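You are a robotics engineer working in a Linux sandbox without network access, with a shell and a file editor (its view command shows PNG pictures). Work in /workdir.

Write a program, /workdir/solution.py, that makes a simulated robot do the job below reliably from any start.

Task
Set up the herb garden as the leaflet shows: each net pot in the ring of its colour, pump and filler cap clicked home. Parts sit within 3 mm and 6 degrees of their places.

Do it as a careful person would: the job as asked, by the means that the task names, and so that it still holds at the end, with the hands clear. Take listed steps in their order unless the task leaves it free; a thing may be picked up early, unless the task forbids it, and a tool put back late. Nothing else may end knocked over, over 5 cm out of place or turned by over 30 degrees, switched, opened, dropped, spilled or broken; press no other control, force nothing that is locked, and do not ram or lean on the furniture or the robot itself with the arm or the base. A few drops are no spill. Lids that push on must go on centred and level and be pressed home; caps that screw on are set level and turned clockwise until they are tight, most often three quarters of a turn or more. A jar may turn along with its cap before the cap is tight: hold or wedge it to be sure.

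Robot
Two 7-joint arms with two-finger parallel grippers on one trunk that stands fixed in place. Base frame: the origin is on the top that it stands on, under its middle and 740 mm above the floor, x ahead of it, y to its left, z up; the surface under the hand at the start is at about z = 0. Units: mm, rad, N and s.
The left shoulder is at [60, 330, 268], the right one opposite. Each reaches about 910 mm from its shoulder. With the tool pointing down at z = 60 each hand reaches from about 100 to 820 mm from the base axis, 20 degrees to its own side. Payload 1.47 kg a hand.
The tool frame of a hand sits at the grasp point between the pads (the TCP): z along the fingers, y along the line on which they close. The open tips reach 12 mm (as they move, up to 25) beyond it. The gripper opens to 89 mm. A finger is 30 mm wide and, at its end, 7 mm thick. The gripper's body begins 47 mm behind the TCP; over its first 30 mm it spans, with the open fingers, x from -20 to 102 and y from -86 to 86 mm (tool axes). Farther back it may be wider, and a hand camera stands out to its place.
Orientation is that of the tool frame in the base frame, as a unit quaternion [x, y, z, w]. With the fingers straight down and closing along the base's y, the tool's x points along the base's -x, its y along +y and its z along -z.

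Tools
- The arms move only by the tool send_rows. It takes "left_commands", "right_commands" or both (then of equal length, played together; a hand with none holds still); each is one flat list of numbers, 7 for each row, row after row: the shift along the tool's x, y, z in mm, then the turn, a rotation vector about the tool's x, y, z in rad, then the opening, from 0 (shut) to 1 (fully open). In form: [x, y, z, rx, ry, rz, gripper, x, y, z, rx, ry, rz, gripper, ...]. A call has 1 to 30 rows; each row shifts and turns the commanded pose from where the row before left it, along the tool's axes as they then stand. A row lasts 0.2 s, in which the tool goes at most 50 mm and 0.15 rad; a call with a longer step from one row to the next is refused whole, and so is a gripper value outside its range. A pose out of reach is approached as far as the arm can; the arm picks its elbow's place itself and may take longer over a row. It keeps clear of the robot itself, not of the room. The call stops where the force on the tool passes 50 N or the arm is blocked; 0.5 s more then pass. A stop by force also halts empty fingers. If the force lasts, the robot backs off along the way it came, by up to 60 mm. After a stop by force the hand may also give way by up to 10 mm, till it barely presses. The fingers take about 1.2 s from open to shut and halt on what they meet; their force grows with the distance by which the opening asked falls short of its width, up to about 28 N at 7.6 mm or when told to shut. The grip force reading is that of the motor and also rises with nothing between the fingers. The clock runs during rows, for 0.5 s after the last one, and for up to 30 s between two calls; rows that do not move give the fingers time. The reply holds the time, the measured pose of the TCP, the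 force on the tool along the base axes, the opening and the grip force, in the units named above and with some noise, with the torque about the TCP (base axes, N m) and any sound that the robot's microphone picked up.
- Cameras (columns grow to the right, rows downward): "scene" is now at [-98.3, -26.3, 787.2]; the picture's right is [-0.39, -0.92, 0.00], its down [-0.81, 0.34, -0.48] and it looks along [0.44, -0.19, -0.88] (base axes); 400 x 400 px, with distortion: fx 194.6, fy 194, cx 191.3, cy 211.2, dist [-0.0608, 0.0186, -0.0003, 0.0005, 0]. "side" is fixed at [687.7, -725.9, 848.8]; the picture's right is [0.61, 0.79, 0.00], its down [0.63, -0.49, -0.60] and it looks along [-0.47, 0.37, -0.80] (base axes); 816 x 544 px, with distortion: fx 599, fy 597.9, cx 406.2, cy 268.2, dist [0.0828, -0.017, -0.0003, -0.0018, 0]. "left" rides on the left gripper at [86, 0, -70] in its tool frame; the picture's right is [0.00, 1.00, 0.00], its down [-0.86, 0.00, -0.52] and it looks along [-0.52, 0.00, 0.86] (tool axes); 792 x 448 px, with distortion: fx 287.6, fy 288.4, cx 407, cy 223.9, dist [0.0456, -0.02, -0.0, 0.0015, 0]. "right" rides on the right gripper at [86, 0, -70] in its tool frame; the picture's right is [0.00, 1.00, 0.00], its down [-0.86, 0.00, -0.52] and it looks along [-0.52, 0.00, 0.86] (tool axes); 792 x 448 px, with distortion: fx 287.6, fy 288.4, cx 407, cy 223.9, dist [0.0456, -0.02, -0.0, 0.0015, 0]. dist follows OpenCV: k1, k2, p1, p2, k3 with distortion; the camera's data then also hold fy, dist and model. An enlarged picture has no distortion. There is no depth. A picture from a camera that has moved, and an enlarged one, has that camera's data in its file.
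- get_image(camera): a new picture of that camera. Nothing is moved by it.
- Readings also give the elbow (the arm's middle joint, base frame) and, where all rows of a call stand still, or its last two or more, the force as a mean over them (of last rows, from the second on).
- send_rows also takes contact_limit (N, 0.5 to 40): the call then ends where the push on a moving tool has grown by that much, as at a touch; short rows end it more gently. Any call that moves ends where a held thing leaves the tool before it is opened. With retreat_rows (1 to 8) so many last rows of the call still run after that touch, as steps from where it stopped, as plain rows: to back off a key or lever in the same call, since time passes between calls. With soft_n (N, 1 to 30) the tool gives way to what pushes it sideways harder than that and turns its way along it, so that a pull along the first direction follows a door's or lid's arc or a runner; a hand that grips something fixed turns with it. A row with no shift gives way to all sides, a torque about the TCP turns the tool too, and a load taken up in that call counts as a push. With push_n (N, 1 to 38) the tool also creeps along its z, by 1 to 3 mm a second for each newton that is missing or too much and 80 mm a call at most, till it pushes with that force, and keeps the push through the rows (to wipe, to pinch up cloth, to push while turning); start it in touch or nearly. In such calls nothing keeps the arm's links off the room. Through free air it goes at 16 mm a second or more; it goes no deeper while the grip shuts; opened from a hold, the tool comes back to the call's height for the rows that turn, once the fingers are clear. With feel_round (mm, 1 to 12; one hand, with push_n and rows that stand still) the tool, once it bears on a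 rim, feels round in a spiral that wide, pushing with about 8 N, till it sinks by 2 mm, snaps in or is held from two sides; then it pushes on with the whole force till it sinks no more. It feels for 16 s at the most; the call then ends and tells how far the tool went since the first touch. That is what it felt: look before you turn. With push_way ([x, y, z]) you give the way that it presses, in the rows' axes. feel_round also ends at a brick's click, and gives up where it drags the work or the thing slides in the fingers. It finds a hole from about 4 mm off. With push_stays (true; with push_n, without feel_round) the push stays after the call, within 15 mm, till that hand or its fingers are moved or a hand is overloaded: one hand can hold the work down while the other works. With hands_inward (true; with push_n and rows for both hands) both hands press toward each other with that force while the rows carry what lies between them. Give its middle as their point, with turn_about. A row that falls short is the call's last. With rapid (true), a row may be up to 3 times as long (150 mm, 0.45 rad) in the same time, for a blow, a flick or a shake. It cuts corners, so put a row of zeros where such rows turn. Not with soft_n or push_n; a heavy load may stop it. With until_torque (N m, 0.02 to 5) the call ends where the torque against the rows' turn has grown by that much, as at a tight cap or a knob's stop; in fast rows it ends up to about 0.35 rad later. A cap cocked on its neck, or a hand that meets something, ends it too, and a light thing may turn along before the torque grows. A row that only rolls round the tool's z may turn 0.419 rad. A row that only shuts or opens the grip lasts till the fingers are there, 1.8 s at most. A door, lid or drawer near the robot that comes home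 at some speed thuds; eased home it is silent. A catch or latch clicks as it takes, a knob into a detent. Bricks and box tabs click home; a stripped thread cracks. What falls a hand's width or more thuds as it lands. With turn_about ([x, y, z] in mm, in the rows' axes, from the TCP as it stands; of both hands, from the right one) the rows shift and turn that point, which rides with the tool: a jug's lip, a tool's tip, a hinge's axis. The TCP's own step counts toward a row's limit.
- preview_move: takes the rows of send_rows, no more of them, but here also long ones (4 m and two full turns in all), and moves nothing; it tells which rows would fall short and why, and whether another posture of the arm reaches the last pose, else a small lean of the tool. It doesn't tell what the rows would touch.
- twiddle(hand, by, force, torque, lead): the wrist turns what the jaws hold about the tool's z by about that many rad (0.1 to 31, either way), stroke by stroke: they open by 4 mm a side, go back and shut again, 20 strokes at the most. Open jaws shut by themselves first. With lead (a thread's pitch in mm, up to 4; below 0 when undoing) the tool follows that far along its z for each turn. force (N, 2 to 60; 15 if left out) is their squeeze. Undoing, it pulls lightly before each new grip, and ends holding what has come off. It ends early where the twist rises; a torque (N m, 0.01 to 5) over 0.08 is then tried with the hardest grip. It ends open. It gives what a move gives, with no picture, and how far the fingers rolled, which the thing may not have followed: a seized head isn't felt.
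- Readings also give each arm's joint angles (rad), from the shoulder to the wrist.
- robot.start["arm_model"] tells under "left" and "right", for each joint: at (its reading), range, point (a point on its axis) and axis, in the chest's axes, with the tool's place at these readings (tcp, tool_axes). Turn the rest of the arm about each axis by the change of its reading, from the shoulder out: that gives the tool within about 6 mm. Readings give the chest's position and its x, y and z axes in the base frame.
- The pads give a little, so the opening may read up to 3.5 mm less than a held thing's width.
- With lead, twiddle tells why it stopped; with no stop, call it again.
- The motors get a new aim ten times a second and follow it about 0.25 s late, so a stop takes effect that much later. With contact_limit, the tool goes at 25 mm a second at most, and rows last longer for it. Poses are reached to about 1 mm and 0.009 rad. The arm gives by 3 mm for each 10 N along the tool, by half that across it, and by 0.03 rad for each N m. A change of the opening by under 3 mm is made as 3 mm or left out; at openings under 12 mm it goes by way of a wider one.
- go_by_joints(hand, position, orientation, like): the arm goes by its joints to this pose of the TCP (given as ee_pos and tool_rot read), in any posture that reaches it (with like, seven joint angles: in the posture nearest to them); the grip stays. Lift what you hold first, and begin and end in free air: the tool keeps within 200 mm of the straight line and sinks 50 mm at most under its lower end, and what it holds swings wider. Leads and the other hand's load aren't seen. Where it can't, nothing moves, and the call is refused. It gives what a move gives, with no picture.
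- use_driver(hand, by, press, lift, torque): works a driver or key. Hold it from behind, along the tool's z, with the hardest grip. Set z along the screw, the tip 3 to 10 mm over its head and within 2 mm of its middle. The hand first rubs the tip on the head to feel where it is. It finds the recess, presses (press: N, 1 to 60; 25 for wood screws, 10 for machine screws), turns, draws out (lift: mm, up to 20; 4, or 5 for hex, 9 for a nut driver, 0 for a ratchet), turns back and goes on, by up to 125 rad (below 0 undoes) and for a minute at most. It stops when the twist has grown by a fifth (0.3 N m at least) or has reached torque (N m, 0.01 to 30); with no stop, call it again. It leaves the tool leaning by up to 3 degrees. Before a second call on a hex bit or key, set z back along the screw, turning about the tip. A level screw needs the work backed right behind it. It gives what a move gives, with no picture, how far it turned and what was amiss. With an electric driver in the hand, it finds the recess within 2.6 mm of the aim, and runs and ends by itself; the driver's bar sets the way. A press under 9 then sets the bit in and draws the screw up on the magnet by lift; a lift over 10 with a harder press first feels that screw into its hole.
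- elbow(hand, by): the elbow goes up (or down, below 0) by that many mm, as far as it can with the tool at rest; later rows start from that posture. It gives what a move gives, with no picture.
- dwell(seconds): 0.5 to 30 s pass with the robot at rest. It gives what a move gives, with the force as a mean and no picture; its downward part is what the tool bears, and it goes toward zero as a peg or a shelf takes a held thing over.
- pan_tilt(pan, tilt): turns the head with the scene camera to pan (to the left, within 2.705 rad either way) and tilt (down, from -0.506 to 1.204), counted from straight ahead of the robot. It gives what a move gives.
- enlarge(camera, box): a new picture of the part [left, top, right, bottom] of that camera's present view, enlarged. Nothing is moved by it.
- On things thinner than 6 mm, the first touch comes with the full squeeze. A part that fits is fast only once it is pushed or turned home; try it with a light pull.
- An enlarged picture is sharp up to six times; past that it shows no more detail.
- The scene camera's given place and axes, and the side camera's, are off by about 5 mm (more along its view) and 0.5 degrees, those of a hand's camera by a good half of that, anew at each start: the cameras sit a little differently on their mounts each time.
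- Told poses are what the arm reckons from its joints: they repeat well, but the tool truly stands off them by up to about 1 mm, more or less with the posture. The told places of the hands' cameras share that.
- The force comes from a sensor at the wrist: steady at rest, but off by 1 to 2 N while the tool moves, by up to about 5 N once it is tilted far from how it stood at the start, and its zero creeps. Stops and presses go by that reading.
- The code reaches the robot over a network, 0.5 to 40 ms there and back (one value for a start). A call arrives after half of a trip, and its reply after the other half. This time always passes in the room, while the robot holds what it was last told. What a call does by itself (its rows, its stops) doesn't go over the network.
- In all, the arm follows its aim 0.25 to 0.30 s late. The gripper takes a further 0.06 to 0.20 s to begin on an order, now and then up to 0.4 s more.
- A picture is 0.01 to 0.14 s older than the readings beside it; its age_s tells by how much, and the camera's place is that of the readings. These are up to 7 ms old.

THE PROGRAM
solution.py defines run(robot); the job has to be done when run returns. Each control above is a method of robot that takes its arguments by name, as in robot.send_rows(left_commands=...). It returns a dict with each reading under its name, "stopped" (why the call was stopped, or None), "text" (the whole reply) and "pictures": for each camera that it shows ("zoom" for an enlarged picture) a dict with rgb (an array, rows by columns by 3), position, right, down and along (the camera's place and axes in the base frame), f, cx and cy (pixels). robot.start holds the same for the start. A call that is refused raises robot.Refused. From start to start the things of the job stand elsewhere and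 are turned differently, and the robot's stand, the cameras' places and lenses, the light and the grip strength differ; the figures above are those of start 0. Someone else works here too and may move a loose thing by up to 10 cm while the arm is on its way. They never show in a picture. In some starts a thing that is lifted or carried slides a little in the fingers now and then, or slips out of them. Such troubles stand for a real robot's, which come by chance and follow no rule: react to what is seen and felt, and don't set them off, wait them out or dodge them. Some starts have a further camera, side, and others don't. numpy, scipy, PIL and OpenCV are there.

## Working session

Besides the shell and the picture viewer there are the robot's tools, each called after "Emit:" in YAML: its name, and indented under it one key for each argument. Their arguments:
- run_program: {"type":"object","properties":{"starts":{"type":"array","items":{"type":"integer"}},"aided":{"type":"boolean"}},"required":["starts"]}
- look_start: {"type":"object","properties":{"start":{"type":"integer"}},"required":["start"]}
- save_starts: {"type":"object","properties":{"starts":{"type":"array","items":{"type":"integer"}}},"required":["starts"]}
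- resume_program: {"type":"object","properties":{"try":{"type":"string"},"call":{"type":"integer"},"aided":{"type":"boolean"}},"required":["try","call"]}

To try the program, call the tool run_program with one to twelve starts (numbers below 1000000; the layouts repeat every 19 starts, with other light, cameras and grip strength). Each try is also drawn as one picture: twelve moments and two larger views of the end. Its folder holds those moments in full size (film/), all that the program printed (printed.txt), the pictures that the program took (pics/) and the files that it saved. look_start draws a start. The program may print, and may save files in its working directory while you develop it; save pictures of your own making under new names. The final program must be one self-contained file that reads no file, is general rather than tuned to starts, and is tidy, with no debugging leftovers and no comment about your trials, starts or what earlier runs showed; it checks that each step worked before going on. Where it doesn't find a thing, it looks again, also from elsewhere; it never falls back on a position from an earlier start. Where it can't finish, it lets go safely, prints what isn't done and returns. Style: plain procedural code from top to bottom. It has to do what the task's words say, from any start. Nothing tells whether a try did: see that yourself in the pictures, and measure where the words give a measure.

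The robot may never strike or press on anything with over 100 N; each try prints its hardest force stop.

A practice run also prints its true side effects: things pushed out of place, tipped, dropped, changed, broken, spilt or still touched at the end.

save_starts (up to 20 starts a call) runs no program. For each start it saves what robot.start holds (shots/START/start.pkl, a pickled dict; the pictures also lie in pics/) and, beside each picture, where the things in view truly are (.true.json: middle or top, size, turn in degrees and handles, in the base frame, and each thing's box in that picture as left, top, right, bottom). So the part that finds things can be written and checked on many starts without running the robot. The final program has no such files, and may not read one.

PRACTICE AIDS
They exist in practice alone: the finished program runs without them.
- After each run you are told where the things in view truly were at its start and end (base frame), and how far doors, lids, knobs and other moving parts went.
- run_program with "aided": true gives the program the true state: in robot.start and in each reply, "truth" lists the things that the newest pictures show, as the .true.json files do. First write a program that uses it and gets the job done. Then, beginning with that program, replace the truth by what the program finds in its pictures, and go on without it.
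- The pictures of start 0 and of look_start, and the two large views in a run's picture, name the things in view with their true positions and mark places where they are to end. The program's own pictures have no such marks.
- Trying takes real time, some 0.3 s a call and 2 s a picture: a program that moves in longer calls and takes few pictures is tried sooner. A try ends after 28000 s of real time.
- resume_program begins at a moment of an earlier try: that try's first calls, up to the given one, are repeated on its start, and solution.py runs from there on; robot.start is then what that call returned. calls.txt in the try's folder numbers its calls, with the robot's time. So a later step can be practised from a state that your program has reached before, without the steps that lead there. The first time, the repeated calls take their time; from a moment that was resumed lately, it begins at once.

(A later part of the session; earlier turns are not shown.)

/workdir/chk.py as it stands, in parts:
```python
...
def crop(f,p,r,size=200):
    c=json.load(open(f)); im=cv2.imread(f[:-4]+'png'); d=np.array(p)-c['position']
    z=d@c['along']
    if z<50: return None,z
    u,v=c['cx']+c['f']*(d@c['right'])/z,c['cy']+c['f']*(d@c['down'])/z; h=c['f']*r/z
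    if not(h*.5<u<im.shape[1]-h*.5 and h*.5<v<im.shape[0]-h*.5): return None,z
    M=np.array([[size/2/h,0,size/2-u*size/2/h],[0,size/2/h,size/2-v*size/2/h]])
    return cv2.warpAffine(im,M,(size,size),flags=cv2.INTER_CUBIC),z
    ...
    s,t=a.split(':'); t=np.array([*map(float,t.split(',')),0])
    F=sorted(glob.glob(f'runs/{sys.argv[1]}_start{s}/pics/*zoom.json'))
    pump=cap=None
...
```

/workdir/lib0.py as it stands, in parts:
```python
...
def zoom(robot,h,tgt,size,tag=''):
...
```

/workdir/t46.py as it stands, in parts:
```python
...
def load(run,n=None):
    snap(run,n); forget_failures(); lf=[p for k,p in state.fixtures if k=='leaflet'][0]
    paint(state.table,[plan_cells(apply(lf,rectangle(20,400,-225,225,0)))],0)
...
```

View /workdir/pics/a.png

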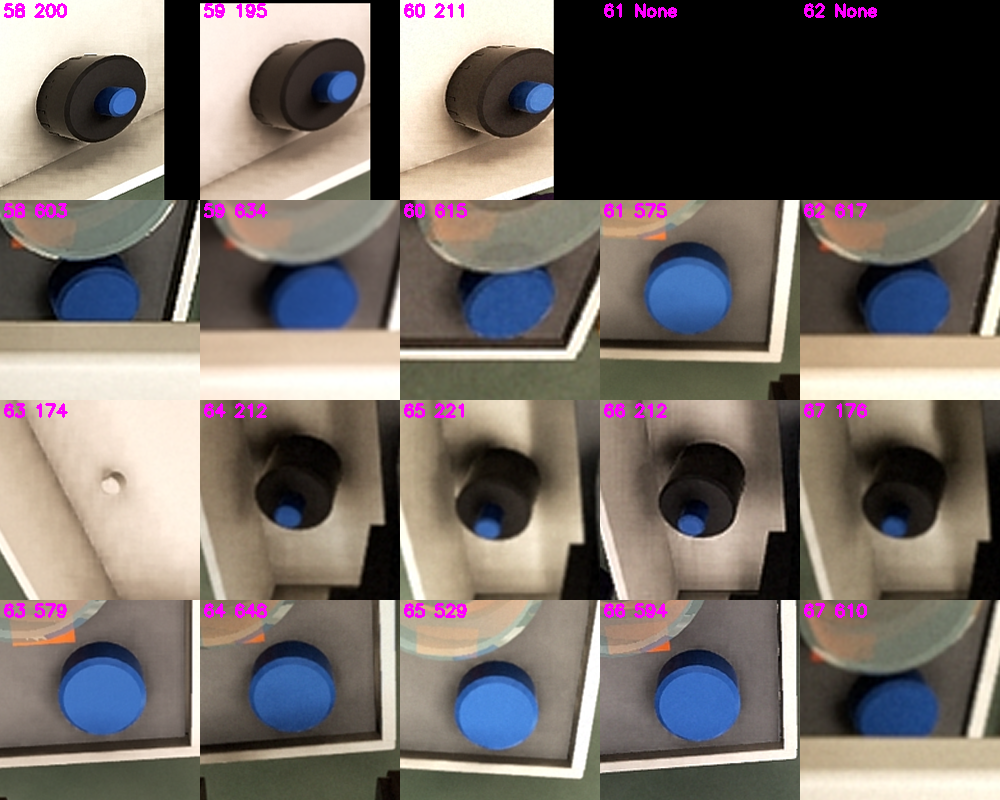

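```bash
cd /workdir && cat > chk2.py <<'E'
import sys,json,glob,numpy as np,cv2
exec(open('chk.py').read().split('cols=[]')[0])
rows=[]
for a in sys.argv[2:]:
    s,t=a.split(':'); t=np.array([*map(float,t.split(',')),0])
    F=sorted(glob.glob(f'runs/{sys.argv[1]}_start{s}/pics/*zoom.json')); row=[]
    for f in F[28:]:
        im,z=crop(f,t+(-32,-50,28),42,150)
        if im is not None and len(row)<8:
            cv2.putText(im,f"{s} {f[-13:-10]}",(3,16),0,.55,(255,0,255),2); row.append(im)
    while len(row)<8: row.append(0*row[0])
    rows.append(np.hstack(row))
cv2.imwrite('pics/a.png',np.vstack(rows))
E
python chk2.py 048 61:307,-80 62:257,170 63:307,-80; ls runs/048_start61; head -c 600 runs/048_start61/calls.txt; grep -c . runs/048_start61/printed.txt; grep -il "click\|snap" runs/048_start61/* 2>/dev/null
```

```text
calls.txt
film
film.png
pics
printed.txt
solution.py
1 2.0 s send_rows
2 4.0 s send_rows
3 4.0 s preview_move
4 8.4 s send_rows
5 8.4 s preview_move
6 13.6 s send_rows
7 13.6 s enlarge
8 13.6 s preview_move
9 15.8 s send_rows
10 15.8 s enlarge
11 15.8 s preview_move
12 18.4 s send_rows
13 18.4 s enlarge
14 18.4 s preview_move
15 20.2 s send_rows
16 20.2 s enlarge
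17 20.2 s preview_move
18 22.6 s send_rows
19 22.6 s enlarge
20 22.6 s preview_move
21 24.8 s send_rows
22 24.8 s enlarge
23 24.8 s preview_move
24 26.8 s send_rows
25 26.8 s preview_move
26 28.0 s send_rows
27 28.0 s enlarge
28 28.0 s preview_move
29 30.2 s send_rows
30 30.2 s enlarge
3
runs/048_start61/solution.py
```

View /workdir/pics/a.png

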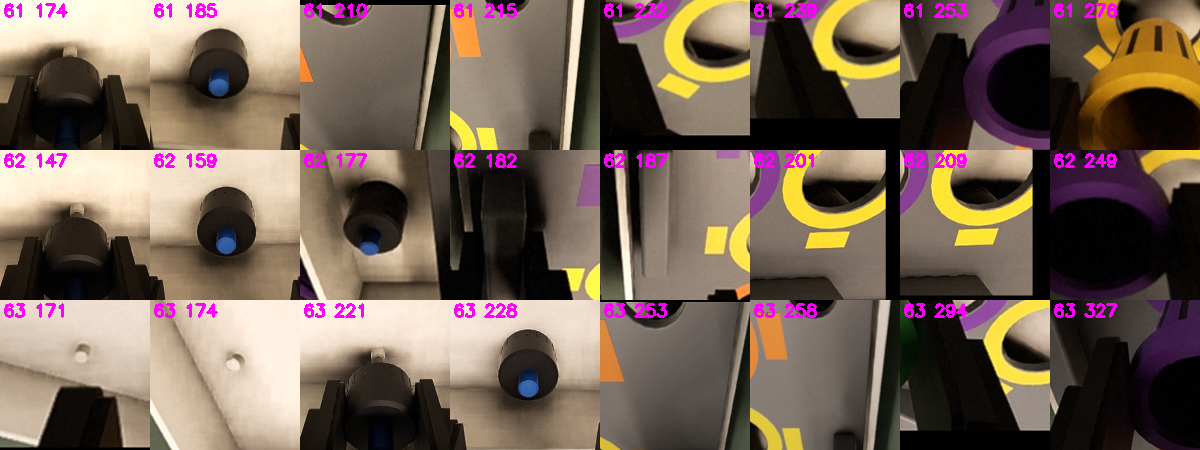

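```bash
cd /workdir && cat > chk3.py <<'E'
import sys,json,glob,numpy as np,cv2
exec(open('chk.py').read().split('cols=[]')[0])
rows=[]
for a in sys.argv[2:]:
    s,t=a.split(':'); t=np.array([*map(float,t.split(',')),0])
    F=sorted(glob.glob(f'runs/{sys.argv[1]}_start{s}/pics/*zoom.json')); row=[]
    for name,p,r in(('pump',t+(-32,-50,28),42),('cap',t+(-33,-100,66),32)):
        got=[]
        for f in F[28:]:
            c=json.load(open(f)); d=p-c['position']
            if 70<np.hypot(*d[:2])<102 and np.linalg.norm(d)<215 and np.array(c['along'])@d/np.linalg.norm(d)>.93:
                im,z=crop(f,p,r,110)
                if im is not None and ((im[...,0]>1.4*im[...,2].astype(float))&(im[...,0]>50)).mean()>(.004 if name=='pump' else .05):
                    cv2.putText(im,f"{s} {f[-13:-10]}",(3,14),0,.45,(255,0,255),1); got.append(im)
        row+=(got+[np.zeros((110,110,3),np.uint8)]*4)[:4]
    rows.append(np.hstack(row))
cv2.imwrite('pics/a.png',np.vstack(rows))
E
python chk3.py 048 58:307,120 59:307,120 60:257,170 61:307,-80 62:257,170 63:307,-80 64:307,-180 65:307,-180 66:307,-180 67:257,170
```

```text
(no output)
```

View /workdir/pics/a.png

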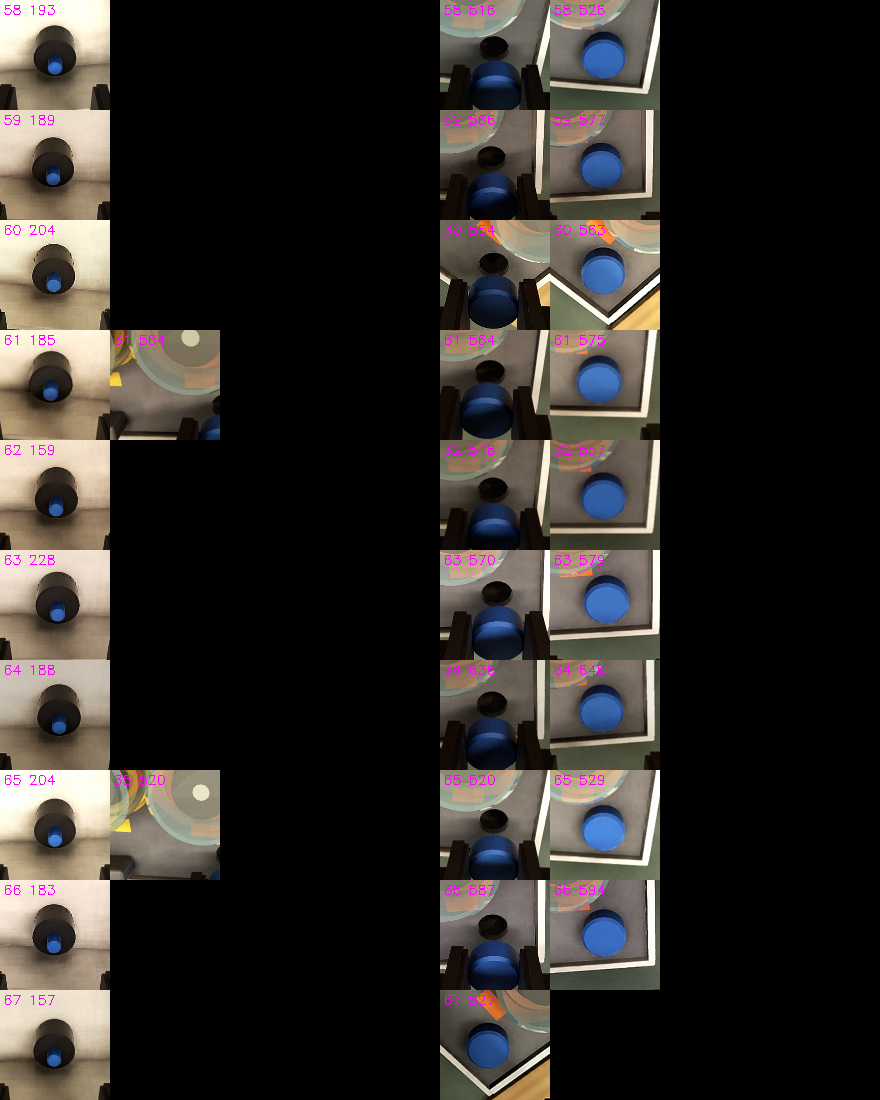

